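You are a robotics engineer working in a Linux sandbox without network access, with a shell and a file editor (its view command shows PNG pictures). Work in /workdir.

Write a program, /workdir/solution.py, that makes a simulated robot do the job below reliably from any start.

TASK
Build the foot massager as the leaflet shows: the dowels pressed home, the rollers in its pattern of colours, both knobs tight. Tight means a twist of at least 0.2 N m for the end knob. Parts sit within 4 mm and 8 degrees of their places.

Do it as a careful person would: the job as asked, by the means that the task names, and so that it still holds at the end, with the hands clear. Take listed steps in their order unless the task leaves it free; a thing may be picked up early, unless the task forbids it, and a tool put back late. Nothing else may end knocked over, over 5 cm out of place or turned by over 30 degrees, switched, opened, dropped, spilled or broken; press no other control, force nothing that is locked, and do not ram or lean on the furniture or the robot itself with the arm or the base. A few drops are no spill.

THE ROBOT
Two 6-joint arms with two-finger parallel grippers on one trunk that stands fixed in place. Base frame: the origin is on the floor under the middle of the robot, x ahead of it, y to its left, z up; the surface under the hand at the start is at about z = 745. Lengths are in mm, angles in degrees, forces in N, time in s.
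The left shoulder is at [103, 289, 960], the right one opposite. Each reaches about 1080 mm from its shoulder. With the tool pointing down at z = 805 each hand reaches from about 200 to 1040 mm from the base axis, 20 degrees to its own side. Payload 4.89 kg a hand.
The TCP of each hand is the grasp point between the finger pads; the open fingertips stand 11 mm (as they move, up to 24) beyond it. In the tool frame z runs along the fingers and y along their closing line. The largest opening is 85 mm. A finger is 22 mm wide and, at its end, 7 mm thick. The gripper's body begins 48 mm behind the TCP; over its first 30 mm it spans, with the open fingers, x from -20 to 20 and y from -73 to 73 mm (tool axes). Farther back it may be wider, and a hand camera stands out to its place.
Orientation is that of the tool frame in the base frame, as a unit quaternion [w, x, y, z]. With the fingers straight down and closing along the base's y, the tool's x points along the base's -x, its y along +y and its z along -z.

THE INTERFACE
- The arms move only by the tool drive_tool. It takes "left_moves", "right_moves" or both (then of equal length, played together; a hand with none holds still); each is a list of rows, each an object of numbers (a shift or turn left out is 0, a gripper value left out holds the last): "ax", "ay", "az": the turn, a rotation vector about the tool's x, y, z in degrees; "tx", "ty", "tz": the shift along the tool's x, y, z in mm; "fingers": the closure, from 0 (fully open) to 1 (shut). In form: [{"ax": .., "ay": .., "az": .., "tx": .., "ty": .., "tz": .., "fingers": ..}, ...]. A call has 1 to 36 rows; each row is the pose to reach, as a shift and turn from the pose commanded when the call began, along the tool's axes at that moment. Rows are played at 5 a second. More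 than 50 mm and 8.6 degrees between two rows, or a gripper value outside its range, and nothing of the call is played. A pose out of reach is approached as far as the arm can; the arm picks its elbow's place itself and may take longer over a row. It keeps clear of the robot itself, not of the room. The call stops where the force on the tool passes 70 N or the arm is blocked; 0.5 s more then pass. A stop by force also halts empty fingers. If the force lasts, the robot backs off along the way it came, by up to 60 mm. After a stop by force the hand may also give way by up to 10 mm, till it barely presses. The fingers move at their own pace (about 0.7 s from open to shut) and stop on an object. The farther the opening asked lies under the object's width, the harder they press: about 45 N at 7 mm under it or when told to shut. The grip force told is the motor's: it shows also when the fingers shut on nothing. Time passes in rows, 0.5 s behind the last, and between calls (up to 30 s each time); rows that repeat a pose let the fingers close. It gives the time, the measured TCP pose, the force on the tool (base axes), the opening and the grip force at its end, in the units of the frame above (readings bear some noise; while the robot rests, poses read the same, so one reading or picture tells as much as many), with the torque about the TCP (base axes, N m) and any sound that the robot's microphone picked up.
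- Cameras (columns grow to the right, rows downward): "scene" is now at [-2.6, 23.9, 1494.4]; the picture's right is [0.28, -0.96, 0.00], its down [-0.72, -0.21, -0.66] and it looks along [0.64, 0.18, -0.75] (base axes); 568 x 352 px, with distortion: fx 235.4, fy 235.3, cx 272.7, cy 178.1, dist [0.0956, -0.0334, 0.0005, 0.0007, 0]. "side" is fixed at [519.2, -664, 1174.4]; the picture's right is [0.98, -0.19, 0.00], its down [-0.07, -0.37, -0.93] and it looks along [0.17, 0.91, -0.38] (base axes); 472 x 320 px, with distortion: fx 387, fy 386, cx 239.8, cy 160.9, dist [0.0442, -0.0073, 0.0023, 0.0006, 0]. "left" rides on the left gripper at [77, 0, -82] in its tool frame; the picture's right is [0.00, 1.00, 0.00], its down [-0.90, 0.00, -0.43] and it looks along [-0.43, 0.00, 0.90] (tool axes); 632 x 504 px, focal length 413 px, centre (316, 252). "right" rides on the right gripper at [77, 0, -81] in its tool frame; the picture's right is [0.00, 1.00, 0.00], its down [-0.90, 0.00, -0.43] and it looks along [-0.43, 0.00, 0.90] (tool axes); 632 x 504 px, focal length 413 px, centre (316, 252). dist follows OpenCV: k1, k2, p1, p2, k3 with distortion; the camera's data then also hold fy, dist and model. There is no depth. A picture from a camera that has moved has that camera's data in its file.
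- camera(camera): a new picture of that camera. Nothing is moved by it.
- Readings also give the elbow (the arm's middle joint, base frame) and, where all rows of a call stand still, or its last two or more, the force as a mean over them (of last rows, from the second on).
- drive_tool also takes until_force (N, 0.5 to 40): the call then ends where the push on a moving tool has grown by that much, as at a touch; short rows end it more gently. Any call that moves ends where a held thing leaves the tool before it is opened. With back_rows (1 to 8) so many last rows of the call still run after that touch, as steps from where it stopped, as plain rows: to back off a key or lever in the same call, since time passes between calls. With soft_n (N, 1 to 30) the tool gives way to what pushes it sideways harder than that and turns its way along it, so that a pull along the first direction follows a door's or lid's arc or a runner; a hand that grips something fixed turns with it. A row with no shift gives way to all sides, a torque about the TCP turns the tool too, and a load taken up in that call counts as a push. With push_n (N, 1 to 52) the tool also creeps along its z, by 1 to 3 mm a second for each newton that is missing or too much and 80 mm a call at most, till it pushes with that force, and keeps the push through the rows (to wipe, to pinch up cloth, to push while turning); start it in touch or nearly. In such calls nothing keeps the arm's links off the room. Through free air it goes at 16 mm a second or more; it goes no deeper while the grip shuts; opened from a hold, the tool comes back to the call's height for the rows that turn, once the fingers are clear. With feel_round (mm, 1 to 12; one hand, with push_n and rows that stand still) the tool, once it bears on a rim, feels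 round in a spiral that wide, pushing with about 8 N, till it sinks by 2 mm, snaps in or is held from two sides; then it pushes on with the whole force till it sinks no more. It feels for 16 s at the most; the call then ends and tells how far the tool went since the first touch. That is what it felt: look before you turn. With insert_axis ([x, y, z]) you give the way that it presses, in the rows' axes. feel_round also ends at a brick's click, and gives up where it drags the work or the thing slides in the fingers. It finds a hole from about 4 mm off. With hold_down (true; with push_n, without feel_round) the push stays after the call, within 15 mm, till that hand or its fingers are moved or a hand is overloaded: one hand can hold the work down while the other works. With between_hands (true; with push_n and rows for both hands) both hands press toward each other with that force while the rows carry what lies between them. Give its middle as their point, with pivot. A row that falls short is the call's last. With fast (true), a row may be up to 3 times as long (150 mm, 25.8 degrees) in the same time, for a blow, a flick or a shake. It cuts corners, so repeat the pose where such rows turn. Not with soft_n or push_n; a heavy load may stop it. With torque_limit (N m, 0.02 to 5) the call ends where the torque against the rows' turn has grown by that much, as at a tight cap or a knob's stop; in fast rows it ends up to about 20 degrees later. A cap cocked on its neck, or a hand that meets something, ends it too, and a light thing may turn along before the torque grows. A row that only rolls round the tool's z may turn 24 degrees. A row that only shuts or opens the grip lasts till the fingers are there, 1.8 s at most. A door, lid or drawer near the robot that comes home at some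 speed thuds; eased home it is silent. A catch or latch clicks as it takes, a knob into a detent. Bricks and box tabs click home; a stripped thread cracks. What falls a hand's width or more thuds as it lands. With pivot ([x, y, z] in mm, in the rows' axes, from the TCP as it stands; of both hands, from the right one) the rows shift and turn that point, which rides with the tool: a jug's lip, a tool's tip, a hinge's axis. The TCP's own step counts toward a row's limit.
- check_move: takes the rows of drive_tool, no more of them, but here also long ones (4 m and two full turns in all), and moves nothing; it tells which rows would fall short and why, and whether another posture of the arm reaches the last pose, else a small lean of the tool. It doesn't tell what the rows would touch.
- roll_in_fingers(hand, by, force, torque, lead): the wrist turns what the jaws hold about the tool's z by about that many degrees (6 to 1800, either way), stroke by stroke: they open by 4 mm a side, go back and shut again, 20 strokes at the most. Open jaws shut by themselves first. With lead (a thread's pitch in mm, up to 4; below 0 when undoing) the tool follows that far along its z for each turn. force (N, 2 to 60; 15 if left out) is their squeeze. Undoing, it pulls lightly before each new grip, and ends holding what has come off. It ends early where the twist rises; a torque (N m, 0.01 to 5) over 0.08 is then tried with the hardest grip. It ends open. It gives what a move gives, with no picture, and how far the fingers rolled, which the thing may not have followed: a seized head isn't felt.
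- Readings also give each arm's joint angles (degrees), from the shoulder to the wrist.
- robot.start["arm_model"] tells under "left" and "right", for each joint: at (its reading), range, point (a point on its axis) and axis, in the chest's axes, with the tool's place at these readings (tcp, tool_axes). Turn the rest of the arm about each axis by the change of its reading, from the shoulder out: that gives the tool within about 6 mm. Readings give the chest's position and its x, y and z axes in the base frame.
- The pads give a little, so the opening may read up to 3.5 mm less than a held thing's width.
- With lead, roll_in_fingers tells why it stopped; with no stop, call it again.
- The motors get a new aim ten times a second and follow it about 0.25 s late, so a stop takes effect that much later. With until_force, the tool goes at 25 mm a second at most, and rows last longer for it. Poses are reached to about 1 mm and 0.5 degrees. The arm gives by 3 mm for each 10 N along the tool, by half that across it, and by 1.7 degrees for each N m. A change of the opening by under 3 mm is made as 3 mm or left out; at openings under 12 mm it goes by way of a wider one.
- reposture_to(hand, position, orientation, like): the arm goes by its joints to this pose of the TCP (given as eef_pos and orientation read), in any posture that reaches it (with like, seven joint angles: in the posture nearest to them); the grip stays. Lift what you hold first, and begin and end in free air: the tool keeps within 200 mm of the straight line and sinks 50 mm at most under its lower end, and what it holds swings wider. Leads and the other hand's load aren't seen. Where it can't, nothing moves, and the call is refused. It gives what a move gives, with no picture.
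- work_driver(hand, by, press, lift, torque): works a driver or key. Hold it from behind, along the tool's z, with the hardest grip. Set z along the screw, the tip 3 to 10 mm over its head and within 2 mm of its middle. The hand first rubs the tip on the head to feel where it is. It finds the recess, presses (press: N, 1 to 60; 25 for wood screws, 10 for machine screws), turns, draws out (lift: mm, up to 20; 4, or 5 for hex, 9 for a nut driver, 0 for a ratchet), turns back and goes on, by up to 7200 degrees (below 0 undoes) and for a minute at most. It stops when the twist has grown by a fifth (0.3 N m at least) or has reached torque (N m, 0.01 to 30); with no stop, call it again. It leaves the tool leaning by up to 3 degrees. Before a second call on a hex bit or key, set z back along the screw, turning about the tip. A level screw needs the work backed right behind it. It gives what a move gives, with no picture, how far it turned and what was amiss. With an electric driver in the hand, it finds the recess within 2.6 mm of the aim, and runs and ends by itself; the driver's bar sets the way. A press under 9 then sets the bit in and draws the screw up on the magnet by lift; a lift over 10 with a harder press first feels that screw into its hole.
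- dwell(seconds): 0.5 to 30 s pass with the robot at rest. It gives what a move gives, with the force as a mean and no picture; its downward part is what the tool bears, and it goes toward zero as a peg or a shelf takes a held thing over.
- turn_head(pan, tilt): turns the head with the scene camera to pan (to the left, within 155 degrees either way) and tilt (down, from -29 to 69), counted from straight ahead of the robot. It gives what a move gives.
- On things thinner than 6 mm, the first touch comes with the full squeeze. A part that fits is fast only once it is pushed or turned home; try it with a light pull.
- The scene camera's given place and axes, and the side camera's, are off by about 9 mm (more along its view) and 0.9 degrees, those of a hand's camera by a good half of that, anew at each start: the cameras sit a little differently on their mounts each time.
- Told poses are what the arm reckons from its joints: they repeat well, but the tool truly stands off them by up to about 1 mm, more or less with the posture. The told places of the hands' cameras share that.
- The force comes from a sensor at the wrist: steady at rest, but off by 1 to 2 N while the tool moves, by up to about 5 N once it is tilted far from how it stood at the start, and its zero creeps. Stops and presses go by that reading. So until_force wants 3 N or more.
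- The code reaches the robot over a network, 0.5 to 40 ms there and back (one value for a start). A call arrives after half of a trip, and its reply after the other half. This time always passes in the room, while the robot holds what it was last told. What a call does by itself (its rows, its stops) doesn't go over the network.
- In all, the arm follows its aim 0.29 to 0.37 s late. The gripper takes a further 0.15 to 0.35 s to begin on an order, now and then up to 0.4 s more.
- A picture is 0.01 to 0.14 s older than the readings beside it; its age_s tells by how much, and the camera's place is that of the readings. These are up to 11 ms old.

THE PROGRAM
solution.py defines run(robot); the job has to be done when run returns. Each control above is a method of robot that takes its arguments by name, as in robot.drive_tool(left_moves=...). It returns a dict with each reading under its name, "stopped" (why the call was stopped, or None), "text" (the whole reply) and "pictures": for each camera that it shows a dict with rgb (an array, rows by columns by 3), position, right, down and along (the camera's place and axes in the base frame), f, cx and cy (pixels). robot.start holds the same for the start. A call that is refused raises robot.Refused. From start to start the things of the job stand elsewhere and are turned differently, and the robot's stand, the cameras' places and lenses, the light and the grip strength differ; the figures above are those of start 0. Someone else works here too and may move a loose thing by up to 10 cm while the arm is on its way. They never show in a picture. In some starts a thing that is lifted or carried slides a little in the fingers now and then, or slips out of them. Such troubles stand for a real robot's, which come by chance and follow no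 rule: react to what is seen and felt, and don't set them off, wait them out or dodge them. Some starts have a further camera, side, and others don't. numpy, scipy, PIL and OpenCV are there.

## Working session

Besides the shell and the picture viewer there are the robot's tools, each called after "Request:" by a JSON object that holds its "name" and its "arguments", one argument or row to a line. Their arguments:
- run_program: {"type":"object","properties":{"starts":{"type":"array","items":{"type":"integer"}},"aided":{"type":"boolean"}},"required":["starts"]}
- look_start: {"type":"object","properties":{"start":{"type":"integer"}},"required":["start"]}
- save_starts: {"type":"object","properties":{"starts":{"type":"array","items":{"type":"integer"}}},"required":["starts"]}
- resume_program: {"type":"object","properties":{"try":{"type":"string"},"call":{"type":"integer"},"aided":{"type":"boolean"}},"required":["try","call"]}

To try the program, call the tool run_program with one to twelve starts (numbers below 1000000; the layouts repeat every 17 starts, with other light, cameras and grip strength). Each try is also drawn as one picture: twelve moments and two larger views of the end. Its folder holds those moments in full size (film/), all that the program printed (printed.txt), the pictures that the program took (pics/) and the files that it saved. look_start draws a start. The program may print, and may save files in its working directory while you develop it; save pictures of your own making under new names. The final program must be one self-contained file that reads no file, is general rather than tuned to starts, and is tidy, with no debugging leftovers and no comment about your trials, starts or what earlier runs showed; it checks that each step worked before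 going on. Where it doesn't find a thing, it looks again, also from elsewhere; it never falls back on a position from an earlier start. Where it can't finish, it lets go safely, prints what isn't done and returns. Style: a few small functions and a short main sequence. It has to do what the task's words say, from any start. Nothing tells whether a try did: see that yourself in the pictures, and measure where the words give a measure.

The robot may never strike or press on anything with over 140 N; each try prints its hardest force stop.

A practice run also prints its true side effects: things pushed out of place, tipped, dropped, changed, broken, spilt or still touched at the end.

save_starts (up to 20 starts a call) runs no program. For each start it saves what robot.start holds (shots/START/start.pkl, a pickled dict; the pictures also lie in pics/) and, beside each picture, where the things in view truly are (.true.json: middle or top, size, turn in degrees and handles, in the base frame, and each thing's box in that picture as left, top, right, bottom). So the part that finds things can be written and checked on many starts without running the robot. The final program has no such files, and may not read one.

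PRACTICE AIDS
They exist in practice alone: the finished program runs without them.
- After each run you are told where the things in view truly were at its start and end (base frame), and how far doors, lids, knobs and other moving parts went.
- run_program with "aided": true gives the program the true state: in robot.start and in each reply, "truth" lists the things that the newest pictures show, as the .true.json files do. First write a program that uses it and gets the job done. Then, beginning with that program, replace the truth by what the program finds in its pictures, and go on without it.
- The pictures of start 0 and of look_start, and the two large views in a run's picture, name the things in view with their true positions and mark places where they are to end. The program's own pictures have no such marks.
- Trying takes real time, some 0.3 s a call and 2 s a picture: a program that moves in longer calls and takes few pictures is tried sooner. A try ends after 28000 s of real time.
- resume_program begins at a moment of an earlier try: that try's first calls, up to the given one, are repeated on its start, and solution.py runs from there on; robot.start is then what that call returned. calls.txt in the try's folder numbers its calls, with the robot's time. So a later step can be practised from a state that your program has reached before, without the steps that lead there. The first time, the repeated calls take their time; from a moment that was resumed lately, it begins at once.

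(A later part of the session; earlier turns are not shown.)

View /workdir/v/a.png

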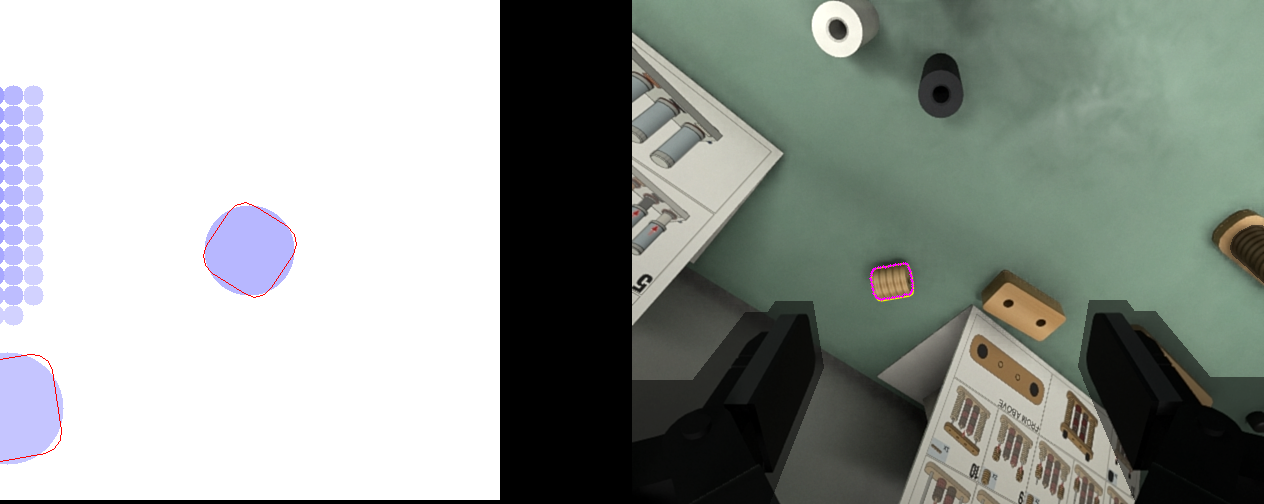

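```bash
cd /workdir && ls && wc -l src/*.py && cat o1.txt | tail -60
```

```text
cal.pkl
cal1.py
cal2.py
chk.sh
common.py
cont.py
dev.py
devlog.py
drop.py
e1.py
e10.py
e11.py
e12.py
e13.py
e14.py
e15.py
e16.py
e17.py
e18.py
e19.py
e2.py
e3.py
e4.py
e5.py
e6.py
e7.py
e8.py
e9.py
ed.py
exp1.py
exp10.py
exp11.py
exp12.py
exp13.py
exp2.py
exp3.py
exp4.py
exp5.py
exp6.py
exp7.py
exp8.py
exp9.py
final.sh
grab.py
lib0.py
mk.sh
mkstate.py
o1.txt
o2.txt
pics
rp.py
runs
shots
solution.py
src
src_018
src_020
src_026
src_036
src_042
src_044
st.py
st100.py
st101.py
st102.py
st41.py
st44.py
st45.py
st48.py
start0
state.pkl
state_lit.py
stats.py
surv.py
t1.py
t10.py
t11.py
t12.py
t13.py
t13m.py
t14.py
t15.py
t16.py
t17.py
t18.py
t2.py
t20.py
t21.py
t22.py
t23.py
t24.py
t25.py
t26.py
t27.py
t28.py
t29.py
t3.py
t30.py
t31.py
t32.py
t33.py
t34.py
t35.py
t36.py
t37.py
t38.py
t39.py
t4.py
t40.py
t41.py
t42.py
t43.py
t44.py
t45.py
t46.py
t47.py
t48.py
t49.py
t5.py
t50.py
t51.py
t52.py
t53.py
t54.py
t55.py
t56.py
t57.py
t58.py
t59.py
t6.py
t60.py
t61.py
t62.py
t63.py
t64.py
t65.py
t66.py
t67.py
t68.py
t69.py
t7.py
t70.py
t71.py
t72.py
t73.py
t74.py
t75.py
t76.py
t77.py
t78.py
t79.py
t8.py
t80.py
t81.py
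t82.py
t83.py
t84.py
t85.py
t86.py
t87.py
t88.py
t89.py
t9.py
t90.py
t91.py
t92.py
tones.pkl
tri.py
v
vis.py
why.py
   89 src/a_head.py
  125 src/b_vision.py
  339 src/c_parts.py
  201 src/d_arm.py
  183 src/e_bench.py
  434 src/f_job.py
 1371 total
```

```bash
cd /workdir && cat src/a_head.py src/b_vision.py
```

```text
"""Builds the foot massager: dowels, rollers in the leaflet's pattern, side rail, knobs.

Lengths are in mm, angles in degrees, forces in N. A pose is a 4 x 4 matrix; that of a part
has its origin in the middle of the underside, with z up.
"""
import math
from collections import namedtuple
from contextlib import suppress
from copy import copy
from itertools import islice, product

import cv2
import numpy as np
from scipy.optimize import least_squares
from scipy.spatial.transform import Rotation

UP = np.array([0., 0., 1.])
TABLE = 745.
DOWELS, RODS = (27, -27), (81, -81)                     # along the frame, left one first
BASE_TOP, SHOULDER, DOWEL_TOP, ROD_TOP = 16, 138, 150, 164      # above the table
TIP = 3.4                                               # the radius of a rod's threaded end
REACH = 807                                             # from a shoulder to the end of its forearm
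STUDDED_LAYERS = [('brown', 'red'), ('red', 'brown')] * 2
RIBBED_LAYERS = [('ribbed', 'ribbed')] * 3


class Setback(Exception):
    """A step went wrong in a way that a fresh look and another attempt may put right."""


# ---------------------------------------------------------------- geometry

def wrap(angle):
    return (angle + 180) % 360 - 180


def heading(angle):
    return np.array([math.cos(math.radians(angle)), math.sin(math.radians(angle)), 0.])


def azimuth(vector):
    return math.degrees(math.atan2(vector[1], vector[0]))


def pose(place=(0, 0, 0), turn=(0, 0, 0)):
    """The pose at a place, turned by a rotation vector."""
    matrix = np.eye(4)
    matrix[:3, :3], matrix[:3, 3] = cv2.Rodrigues(np.radians(np.array(turn, float)))[0], place
    return matrix


def change_of(matrix):
    """The shift and the rotation vector of a pose."""
    return np.r_[matrix[:3, 3], Rotation.from_matrix(matrix[:3, :3]).as_rotvec(degrees=True)]


def inverse(matrix):
    return np.linalg.inv(matrix)


def carry(matrix, points):
    return np.asarray(points) @ matrix[:3, :3].T + matrix[:3, 3]


def place_of(matrix):
    return matrix[:3, 3].copy()


def yaw_of(matrix):
    return azimuth(matrix[:3, 0])


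def circle(radius, z, x=0):
    return np.array([radius * heading(a) + [x, 0, z] for a in range(0, 360, 10)])


def cylinder(radius, bottom, top, x=0):
    return np.vstack([circle(radius, bottom, x), circle(radius, top, x)])


def slab(length, width, radius, z):
    corner = np.array([radius * heading(a) + [length / 2 - radius, width / 2 - radius, z] for a in (0, 30, 60, 90)])
    return np.vstack([corner * [i, j, 1] for i, j in product((1, -1), repeat=2)])


def box(*spans):
    return np.array(list(product(*spans)), float)


# ---------------------------------------------------------------- pictures

def told_pose(data):
    camera = pose(data['position'])
    camera[:3, :3] = np.column_stack([data['right'], data['down'], data['along']])
    return camera


class Picture:
    """A camera picture with its pose and its colours relative to the green table top."""

    def __init__(self, data, mount, tool=pose()):
        self.data, self.tool, self.pose = data, tool, tool @ mount
        self.rgb = cv2.GaussianBlur(data['rgb'].astype('f4'), (0, 0), .8)
        red, green, blue = cv2.split(cv2.GaussianBlur(self.rgb, (0, 0), .9) + 3)
        warm, cold = np.log(red / green), np.log(blue / green)
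        lit, tint = green > np.percentile(green, 30), np.maximum(warm, cold)
        lit &= cold < np.median(cold[lit & (tint <= np.percentile(tint[lit], 8))]) + .15
        top = lit & (warm < np.percentile(warm[lit], 8) + .07)
        self.warm, self.cold = warm - np.median(warm[top]), cold - np.median(cold[top])
        self.light = green / np.median(green[top])
        around = cv2.morphologyEx(np.minimum(self.light, 1), cv2.MORPH_CLOSE, np.ones((61, 61)))
        self.table = ((self.warm < .11) & (self.cold < .2) & (self.light > .5 * around)).astype('f4')
        self.shown = np.ones_like(self.table)

    def pixels(self, points):
        """Where points given in the camera's own frame appear."""
        ray = points[..., :2] / np.maximum(points[..., 2:], 1)
        if 'dist' in self.data:
            square = np.minimum((ray ** 2).sum(-1, keepdims=True), 2.2)
            ray = ray * (1 + self.data['dist'][0] * square + self.data['dist'][1] * square ** 2)
        return ray * self.data['f'] + [self.data['cx'] - .5, self.data['cy'] - .5]

    def project(self, points):
        return self.pixels(carry(inverse(self.pose), points))

    def at(self, layer, points):
        return sample(layer, self.project(points))

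    def without(self, bodies):
        """The same picture, with what lies in line with some convex bodies marked as not shown."""
        masked = copy(self)
        masked.shown = self.shown.copy()
        for body in bodies:
            cv2.fillConvexPoly(masked.shown, cv2.convexHull(self.project(body).clip(-9000, 9000).astype('i4')), 0)
        return masked


def sample(layer, pixels, how=cv2.INTER_LINEAR):
    return cv2.remap(layer, np.atleast_2d(pixels).reshape(-1, pixels.shape[-2], 2).astype('f4'), None, how)


# An outline is a convex body with the mix of red, green and blue that is greater inside than around it.
BRIGHT, HOLE, DARK, WARM, GREEN, ANY = (1, 0, 0), (-1, 0, 0), (0, -1, 0), (2, -2, 0), (-2, 2, 0), None
Edge = namedtuple('Edge', 'points normals pixels tried')


def trace(picture, in_camera, body, cue, reach):
    """Finds the edge of a body within some pixels of where it is expected."""
    corners = picture.pixels(carry(in_camera, body))
    ring = cv2.convexHull(corners.astype('f4'), returnPoints=False)[:, 0]
    ring = np.r_[ring, ring[0]]
    way = np.r_[0, np.cumsum(np.linalg.norm(np.diff(corners[ring], axis=0), axis=1))]
    stops = np.linspace(0, way[-1], int(np.clip(way[-1] / 2.5, 16, 240)), endpoint=False)
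    side = np.searchsorted(way, stops, 'right') - 1
    share = ((stops - way[side]) / np.diff(way)[side])[:, None]
    points = body[ring[side]] * (1 - share) + body[ring[side + 1]] * share
    normals = np.diff(corners[ring], axis=0)[side, ::-1] * [1, -1] / np.diff(way)[side, None]
    steps = np.arange(-reach - 1.5, reach + 1.6, .5)
    expected = picture.pixels(carry(in_camera, points))
    lines = expected[:, None] + normals[:, None] * steps[:, None]
    rgb = sample(picture.rgb, lines, cv2.INTER_CUBIC)
    fall = (rgb[:, :-4] - rgb[:, 4:]) / (rgb.mean((1, 2), keepdims=True) + 10)
    fall = fall @ cue if cue else np.linalg.norm(fall, axis=2) / 1.5
    low, mid, high = fall[:, :-2], fall[:, 1:-1], fall[:, 2:]
    peaks = mid * (mid > .08) * (mid >= low) * (mid >= high) * np.exp(-.5 * (steps[3:-3] / reach) ** 2)
    best = np.arange(len(stops)), peaks.argmax(1)
    offset = steps[3:-3][best[1]] + .25 * (low - high)[best] / np.minimum((low + high - 2 * mid)[best], -1e-6)
    shown = sample(picture.shown, lines, cv2.INTER_NEAREST).all(1)
    good = shown & (peaks[best] > 0)
    return Edge(points[good], normals[good], (expected + normals * offset[:, None])[good], shown.sum())


def fit(views, placing, spread, reaches):
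    """Fits unknowns of the given spread, so that the outlines of each (picture, outlines) meet its edges.

    placing(unknowns) gives the pose of each view's outlines in its camera.
    Returns the unknowns and, for each view and outline, how many edge points agree and how many were tried.
    """
    spread = np.array(spread, float)
    x = np.zeros(len(spread))

    def misses(x):
        return [[((picture.pixels(carry(placed, edge.points)) - edge.pixels) * edge.normals).sum(1) for edge in found]
                for (picture, _), placed, found in zip(views, placing(x * spread), edges)]

    def cost(x):
        miss = np.concatenate([part for view in misses(x) for part in view]) * 4 / reach
        return np.r_[np.sign(miss) * np.sqrt(np.log1p(miss ** 2)), 2 * x]

    for reach in reaches:
        edges = [[trace(picture, placed, body, cue, reach) for body, cue in outlines]
                 for (picture, outlines), placed in zip(views, placing(x * spread))]
        x = least_squares(cost, x, method='lm', xtol=1e-4, ftol=1e-4).x
    return x * spread, [np.array([[(abs(miss) < 1.3).sum(), edge.tried] for miss, edge in zip(*view)])
                        for view in zip(misses(x), edges)]


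def locate(views, guess, spread, reaches=(8, 4, 2)):
    """Refines a pose (spread: shift and turn in its own axes); also tells what share of its outlines is seen."""
    if not views:
        return guess, 0
    free = np.flatnonzero(spread)
    cameras = [inverse(picture.pose) for picture, _ in views]

    def moved(x):
        change = np.zeros(6)
        change[free] = x
        return guess @ pose(change[:3], change[3:])

    x, counts = fit(views, lambda x: cameras @ moved(x), np.array(spread)[free], reaches)
    agreed, tried = np.vstack(counts).sum(0)
    return moved(x), agreed / max(tried, 30)
```

```bash
cd /workdir && cat src/c_parts.py
```

```text
# ---------------------------------------------------------------- the parts

# A part is held at grip_height and grip_along from its middle, by the pads so far behind the fingertips.
# It can be held alike at every turn by its symmetry.
Kind = namedtuple('Kind', 'length width height grip_height pad symmetry outlines in_hand on_frame grip_along', defaults=[0])


def peg(radius, bottom, top, chamfer, x=0):
    return np.vstack([cylinder(radius, bottom + chamfer, top - chamfer, x), cylinder(radius - chamfer, bottom, top, x)])


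def roller(height, radius):
    body = np.vstack([cylinder(18.3, 0, height), cylinder(radius, 3.6, height - 3.6)])
    bore = circle(6.5, height - 1.1), HOLE
    return Kind(39, 39, height, height - 10, 10, 15, [(body, WARM), bore], [(body, ANY), bore], [(circle(18.3, height), ANY)])


def plank(*holes):
    top = slab(226, 54, 20, 16)
    rims, whole = [circle(radius, 16, x) for radius, places in holes for x in places], (np.vstack([top, top - 16 * UP]), WARM)
    dark, green = ([(rim, cue) for rim in rims] for cue in (HOLE, GREEN))
    return Kind(226, 54, 16, 13, 10, 180, [(top, BRIGHT)] + dark, [whole] + green, [whole] + dark)


KNOB = np.vstack([cylinder(14.3, 0, 19), circle(12.5, 21), circle(5, 23)])
KINDS = {
    'frame': plank((6.2, DOWELS)), 'rail': plank((6.8, DOWELS), (4.8, RODS)),
    'stand': Kind(100, 50, 27, 0, 0, 180, [(slab(100, 50, 5, 27), BRIGHT)], [], []),
    'dowel': Kind(12, 12, 143, 127, 16, 15, *([(peg(6, bottom, 143, 2), ANY)] for bottom in (22, 0, 8))),
    'knob': Kind(28, 28, 22, 15, 10, 15, *([(KNOB, cue)] for cue in (DARK, ANY, ANY))),
    'ribbed': roller(40, 20.2), 'red': roller(30, 19.5), 'brown': roller(30, 19.5),
}
COLOURS = {**dict.fromkeys(KINDS, 'wood'), 'red': 'red', 'brown': 'brown', 'knob': 'black'}
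CELL = 2.5


def toppled(kind, quarters):
    """The pose of a round part that has fallen over by quarter turns, its top toward x."""
    upright = KINDS[kind]
    middle = (upright.width if quarters == 1 else upright.height) / 2
    return pose(UP * middle, (0, 90 * quarters, 0)) @ pose(-UP * upright.height / 2)


def fallen_kind(kind, quarters):
    _, width, height = KINDS[kind][:3]
    body = {'knob': KNOB, 'dowel': peg(6, 0, height, 2)}.get(kind, roller(height, width / 2).outlines[0][0])
    outlines = [[(carry(toppled(kind, quarters), body), DARK if kind == 'knob' else WARM)]] * 3
    if quarters == 2:
        return Kind(width, width, height, height / 2, 7, 15, *outlines)
    return Kind(height, width, width, width / 2, 7, 360 if kind == 'knob' else 180, *outlines, 52 * (kind == 'dowel'))


class Part:
    """A part at a pose; fallen counts the quarter turns by which it is not upright."""

    def __init__(self, kind, where, fallen=0):
        self.kind, self.pose, self.fallen, self.leans, self.share = kind, where, fallen, False, 0
        vars(self).update((fallen_kind(kind, fallen) if fallen else KINDS[kind])._asdict())
        self.oblong, self.span, self.turn = self.length != self.width, self.width, 0

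    @property
    def place(self):
        return place_of(self.pose)

    def regarded(self, turn, along=0):
        """The same part with its axes turned, to be held along those. Held askew, it spans more than its width."""
        other, change = copy(self), pose(turn=UP * turn)
        other.pose, other.outlines = self.pose @ change, [(carry(inverse(change), body), cue) for body, cue in self.outlines]
        other.span = abs(heading(turn)[:2]) @ (self.width, self.length)
        other.width = min(self.width, self.length) if turn % 90 else other.span
        other.turn, other.grip_along = 90 * round(turn / 90), along
        return other

    def holds(self):
        """The ways to hold a part just for moving it: also off its middle and, if it lies, by its ends or askew."""
        turns = range(0, self.symmetry, 15) if self.fallen == 1 and self.kind != 'dowel' else [0]
        alongs = self.length * np.array([0, .3, -.3, .44, -.44] if self.oblong else [0, .15, -.15])
        return [self.regarded(turn, along) for turn in turns for along in ([0] if turn % 90 else alongs)]

    def body(self, margin):
        if not self.oblong:
            return cylinder(self.width / 2 + margin, -margin, self.height + margin)
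        return np.vstack([slab(self.length + 2 * margin, self.width + 2 * margin, 10, z) for z in (0, self.height)])

    def spine(self):
        """Points along the middle of the underside."""
        half = max(self.length - self.width, 0) / 2
        return np.outer(np.linspace(-half, half, 1 + int(half / 10)), (1, 0, 0))

    def posts(self):
        """The part as upright cylinders: x, y, radius, top."""
        radius = self.width / 2 + 3 * self.oblong
        return [[x, y, radius, z + self.height] for x, y, z in carry(self.pose, self.spine())]

    def distance_to(self, points):
        """How far points lie outside the part's ground."""
        return outside(carry(inverse(self.pose), points[..., :3]), self.length, self.width)

    def contains(self, point):
        return self.distance_to(point) < 0 and point[2] < self.place[2] + self.height - 5

    def covered_by(self, posts):
        """What share of the part's ground is taken by posts that stand 10 mm apart."""
        return 100 * (self.distance_to(posts) < 0).sum() / (self.length * self.width)

    def colour(self, pictures):
        """The colour of the part's top. A sheen pales it, so the warmest view decides on red."""
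        ring = carry(self.pose, circle(min(12, .3 * self.width), self.height))
        tones = np.median([[picture.at(layer, ring) for layer in (picture.warm, picture.cold, picture.light)]
                           for picture in pictures], axis=(2, 3))
        warm, cold, light = np.median(tones, 0)
        if tones[:, 0].max() > .7:
            return 'red' if cold > -.2 else 'other'
        if light - 3 * cold > 1.07 and .2 < warm < .48 and cold < -.05:
            return 'wood'
        return 'other' if abs(cold) > .27 or light > .9 else 'brown' if warm > .29 else 'black'

    def wrong_way_up(self, pictures, where):
        """A knob's outline is much the same either way up, but only its underside has a hole."""
        if self.kind != 'knob' or self.fallen == 1 or not pictures:
            return False
        middle, ring = (np.median([picture.at(picture.light, carry(where, circle(radius, self.height))) for picture in pictures],
                                  axis=(1, 2)) for radius in (2, 9))
        return np.median(middle - .6 * ring) * (1 if self.fallen else -1) > 0

    def confirmed(self, pictures, reaches=(8, 4, 2)):
        """Sets the pose right by the part's edges in pictures, if enough of them are there."""
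        spread = (5, 5, 0, 0, 0, self.oblong * (15 if self.fallen else 3))
        found, self.share = locate([(picture, self.outlines) for picture in pictures], self.pose, spread, reaches)
        self.share *= not self.wrong_way_up(pictures, found)
        if self.share > .52:
            self.pose = found
        return bool(self.share > .52)

    def leaning(self, pictures):
        """The same part, fitted with its height and lean left free. Its pose stays level; its outlines take the lean."""
        other, middle = copy(self), UP * self.height / 2
        outlines = [(body - middle, ANY if self.place[2] > TABLE + 8 else cue) for body, cue in self.outlines]
        spread = 5, 5, 4, 12 * (not self.fallen), 12, 15 * self.oblong
        found, other.share = locate([(picture, outlines) for picture in pictures], self.pose @ pose(middle), spread, (12, 8, 8, 4, 2))
        other.share *= not self.wrong_way_up(pictures, found @ pose(-middle))
        lowest = max(TABLE, carry(found, outlines[0][0])[:, 2].min() - self.height * (self.kind == 'rail'))
        other.pose, other.leans = pose([*found[:2, 3], lowest], UP * yaw_of(found)), found[2, 2] < math.cos(math.radians(4))
        other.outlines = [(carry(inverse(other.pose) @ found, body), cue) for body, cue in outlines]
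        return other


def ways_to_rest(kind, where):
    """How a round part may have come to rest at a place."""
    if kind == 'dowel':
        return [Part(kind, where @ pose(turn=UP * yaw), 1) for yaw in range(0, 180, 15)]
    lying = [Part(kind, where @ pose(turn=UP * yaw), 1) for yaw in range(0, fallen_kind(kind, 1).symmetry, 30)]
    return [Part(kind, where)] + lying + [Part(kind, where, 2)] * (kind == 'knob')


def grid(table, depths, alongs, z=0):
    return carry(table, np.stack(np.meshgrid(depths, alongs, [z], indexing='ij'), -1)[:, :, 0])


def find_table(pictures, guess, turns, reach):
    """The pose of the table's front left corner near a guess, and what length of the front edge is seen.

    x runs to the back, y to the left, where the wall is.
    """
    depths, alongs = np.arange(-reach, reach, 5.), np.arange(-1200, reach + 100, 5.)
    layers = [(picture, np.dstack([picture.shown, picture.table, np.log(np.minimum(picture.light, 1))])) for picture in pictures]

    def top_views(level, depths):
        return np.moveaxis([picture.at(layer, grid(level, depths, alongs)) for picture, layer in layers], -1, 0)

    def front(turn):
        shown, green, light = top_views(guess @ pose(turn=UP * turn), depths)
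        shown = (shown[:, 3:] > .99) & (shown[:, :-3] > .99)
        step = np.clip(2 * (light[:, 3:] - light[:, :-3]), -1, 1) * green[:, 3:] * shown
        lengths = 5 * (step.sum(0) / np.maximum(shown.sum(0), 1)).sum(1)
        return lengths.max(), turn, depths[lengths.argmax()] + 7.5

    length, turn, depth = max(map(front, turns))
    level = guess @ pose(turn=UP * turn)
    shown, green, _ = top_views(level, depth + np.arange(15, 400, 5.))
    green = (shown * green).max(0).mean(0)
    drop = green[:-3] - green[3:] + np.convolve(green, np.r_[-np.ones(20), np.ones(20)] / 20, 'same')[2:-1]
    return level @ pose((depth, alongs[(drop * (alongs[:-3] > -reach)).argmax()] + 7.5, 0)), length


def wooden_things(picture, table):
    """How far along the table each spot lies that shows wood."""
    alongs = np.arange(-1800, 0, 5.)
    points = grid(table, np.arange(20, 420, 5.), alongs, 16)
    return alongs[np.nonzero((picture.at(picture.warm, points) > .3) & (picture.at(picture.cold, points) < -.1))[1]]


def outside(points, length, width):
    """How far points lie outside a disc or a rounded oblong."""
    radius = width / 2 if length == width else min(width / 2, 14)
    beyond = abs(points[..., :2]) - [length / 2 - radius, width / 2 - radius]
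    return np.linalg.norm(np.maximum(beyond, 0), axis=-1) - radius


def footprint(length, width, yaw):
    """A map template that rewards something solid of that size with bare table around it."""
    steps = np.arange(-(size := int(length / 2 / CELL) + 6), size + 1) * CELL
    gap = outside(grid(pose(turn=-UP * yaw), steps, steps), length, width)
    inside, around = (gap < -2) & (gap > -12), (gap > 3) & (gap < 10)
    return (inside / inside.sum() - around / around.sum()).astype('f4')


class Survey:
    """A top view of the table, made from several pictures."""

    def __init__(self, pictures, table, middle):
        self.pictures, self.yaw = pictures, yaw_of(table)
        self.points = grid(table, np.arange(0, 560, CELL), np.arange(middle - 620, min(middle + 620, 0), CELL))
        self.seen = np.any([picture.at(picture.shown, self.points) > .99 for picture in pictures], 0)

    def solid(self, height):
        """The cells where no picture shows bare table, neither at its level nor through that height."""
        bare = [picture.at(picture.table * picture.shown, self.points + UP * z) > .5
                for picture in self.pictures for z in (0, height)]
        return self.seen & ~np.any(bare, 0)

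    def candidates(self, kind, known, least=.55, fallen=0):
        """Parts of a kind where its footprint fits the map, clear of known parts, the best fit first."""
        length, width, height = (fallen_kind(kind, fallen) if fallen else KINDS[kind])[:3]
        solid, yaws = self.solid(height - 3).astype('f4'), range(0, 180, 3) if length > width else [0]
        scores = np.array([cv2.filter2D(solid, -1, footprint(length, width, yaw), borderType=cv2.BORDER_CONSTANT)
                           for yaw in yaws])
        for part in known:
            scores[:, part.distance_to(self.points) < width / 2 - 4] = 0
        while scores.max() > least:
            turn, row, column = np.unravel_index(scores.argmax(), scores.shape)
            part = Part(kind, pose(self.points[row, column], UP * (self.yaw + yaws[turn])), fallen)
            scores[:, part.distance_to(self.points) < width / 2 - 4] = 0
            if self.showing(part):
                yield part

    def showing(self, part):
        top = carry(part.pose, circle(10, part.height))
        return [picture for picture in self.pictures if picture.at(picture.shown, top).mean() > .7]

    def loose_parts(self, planks):
        parts = []
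        for stand in self.candidates('stand', planks):
            if stand.colour(self.showing(stand)) == 'wood' and stand.confirmed(self.showing(stand)):
                dowels = [Part('dowel', stand.pose @ pose((x, 0, 4))) for x in (-27, 27)]
                parts = [stand] + [dowel for dowel in dowels if dowel.confirmed(self.showing(stand))]
                break
        for kinds in ('red', 'brown', 'ribbed'), ('knob',):
            for found in self.candidates(kinds[0], planks + parts):
                kind = {COLOURS[kind]: kind for kind in kinds}.get(found.colour(self.showing(found)))
                if kind and (part := self.as_it_lies(kind, found.pose)):
                    parts.append(part)
        return parts

    def as_it_lies(self, kind, where):
        """A round part at about a place, upright or fallen over, whichever fits the pictures best; or None."""
        upright, *fallen = ways_to_rest(kind, where)
        pictures = self.showing(upright)
        parts = [upright] * upright.confirmed(pictures)
        if upright.share < .8:
            parts += [part for part in fallen if part.confirmed(pictures, (8, 4, 2, 2)) and part.share > upright.share + .08]
        parts = [part for part in parts if kind != 'knob' or part.share > .62]
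        return max(parts, key=lambda part: part.share, default=None)

    def strays(self, kind, known, fixtures):
        """A keener search for a missing part, which may lie against or on something else. Gives one at the most."""
        found = list(islice(self.candidates(kind, known, .3, int(kind == 'dowel')), 15))
        places = [part.pose for part in found if not part.oblong]
        places += [plank.pose @ pose(point + (0, y, plank.height)) for plank in known if kind != 'rail'
                   if plank.kind in ('frame', 'rail', 'stand') for point in plank.spine() for y in (-18, 0, 18)]
        guesses = [part for part in found if part.oblong] + [part for place in places for part in ways_to_rest(kind, place)]
        parts = [guess.leaning(pictures) for guess in guesses
                 if (pictures := self.showing(guess)) and guess.colour(pictures) == COLOURS[kind]]
        parts = [part for part in parts if part.covered_by(fixtures) < .45 and not any(other.contains(part.place) for other in known)]
        parts.sort(key=lambda part: -part.share)
        say('  strays', [(p.place.round(), p.fallen, round(float(p.share), 2)) for p in parts[:6]])  # DEV
        return [part for part in parts[:1] if part.share > .55]

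    def strangers(self, parts):
        """Whatever else stands on the table, as upright cylinders. Broad things are leaflets, which lean back."""
        solid = self.solid(13)
        broad = cv2.dilate(cv2.erode((solid | ~self.seen).astype('u1'), np.ones((30, 30))), np.ones((34, 34)))
        slope = np.minimum(8 + 1.8 * CELL * cv2.distanceTransform(broad, cv2.DIST_L2, 3), 280)
        tops = TABLE + np.where(cv2.dilate(broad, np.ones((9, 9))), slope, np.where(self.solid(45), 125, 40))
        solid &= np.all([part.distance_to(self.points) > 16 for part in parts], 0)
        solid = cv2.morphologyEx(solid.astype('u1'), cv2.MORPH_OPEN, np.ones((5, 5)))
        posts = np.dstack([self.points[..., :2], np.full(tops.shape, 5.), tops])
        return posts[::4, ::4][solid[::4, ::4] > 0]


def open_fingers(steady, mount):
    """A hand's picture as taken from a mount, with the outlines of the open finger pads."""
    knuckles = [box((-15, 15), (side * inner, side * 80), (front, -60))
                for side in (1, -1) for inner, front in ((38, -22), (54, 2))]
    tip = [(sign * (8 + 2.8 * math.cos(a)), 8 + 2.8 * math.sin(a)) for a in np.linspace(0, 1.57, 5) for sign in (1, -1)]
    pads = [(np.array([[x, side * y, z] for x, z in tip + [(10.8, -26), (-10.8, -26)] for y in (42.75, 49.3)]), DARK)
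            for side in (1, -1)]
    steady.pose = mount
    return steady.without(knuckles), pads


def by_fingers(steady, mount):
    """Shifts a camera's mount to where it sees the finger pads; also tells how many of their edge points agree."""
    shift, counts = fit([open_fingers(steady, mount)], lambda x: [inverse(mount @ pose(x))], (6, 6, 10), (30, 15, 6, 3))
    return mount @ pose(shift), counts[0][:, 0].min()


def remount(pictures, mount):
    for picture in pictures:
        picture.pose = picture.tool @ mount
    return mount


def calibrate(pictures, mount, table, middle):
    """How a hand camera truly sits on its tool, from the planks' edges and those of its own open fingers."""
    steady = Picture(dict(pictures[0].data, rgb=np.percentile([picture.data['rgb'] for picture in pictures], 70, axis=0)), mount)
    guesses = box((-8, 0, 8), (-8, 0, 8), (-14, 0, 14))
    told = mount  # DEV
    mount = remount(pictures, max((by_fingers(steady, mount @ pose(guess)) for guess in guesses), key=lambda fit: fit[1])[0])
    shift = place_of(inverse(told) @ mount)  # DEV
    chart = Survey(pictures, table, middle)
    planks = [plank for plank in chart.candidates('frame', [], .5) if plank.colour(chart.showing(plank)) == 'wood'][:2]
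    sights = [(picture, n) for picture in pictures for n, plank in enumerate(planks)
              if picture.at(picture.shown, carry(plank.pose, plank.outlines[0][0])).mean() > .45]
    if len(sights) < 2:
        raise Setback('a hand camera saw too little to be calibrated')
    in_tool = np.array([inverse(picture.tool) @ planks[n].pose for picture, n in sights])

    def placing(x):
        shifts = np.array([pose((dx, dy, x[6]), UP * yaw) for dx, dy, yaw in x[7:].reshape(-1, 3)])
        return inverse(mount @ pose(x[:3], x[3:6])) @ np.r_[[pose()], in_tool @ shifts[[n for _, n in sights]]]

    views = [open_fingers(steady, mount)] + [(picture, planks[n].outlines) for picture, n in sights]
    x, counts = fit(views, placing, [3, 3, 3, .8, .8, .8, 1] + [10, 10, 2] * len(planks), (16, 12, 6, 3, 2))
    agreed, tried = np.sum([count.sum(0) for count in counts], 0)
    say('  calib', len(planks), len(sights), shift.round(1), x.round(1), round(agreed / tried, 2), counts[0].sum(0))  # DEV
    if agreed < .75 * tried:
        raise Setback('a hand camera could not be calibrated')
    return remount(pictures, mount @ pose(x[:3], x[3:6]))
```

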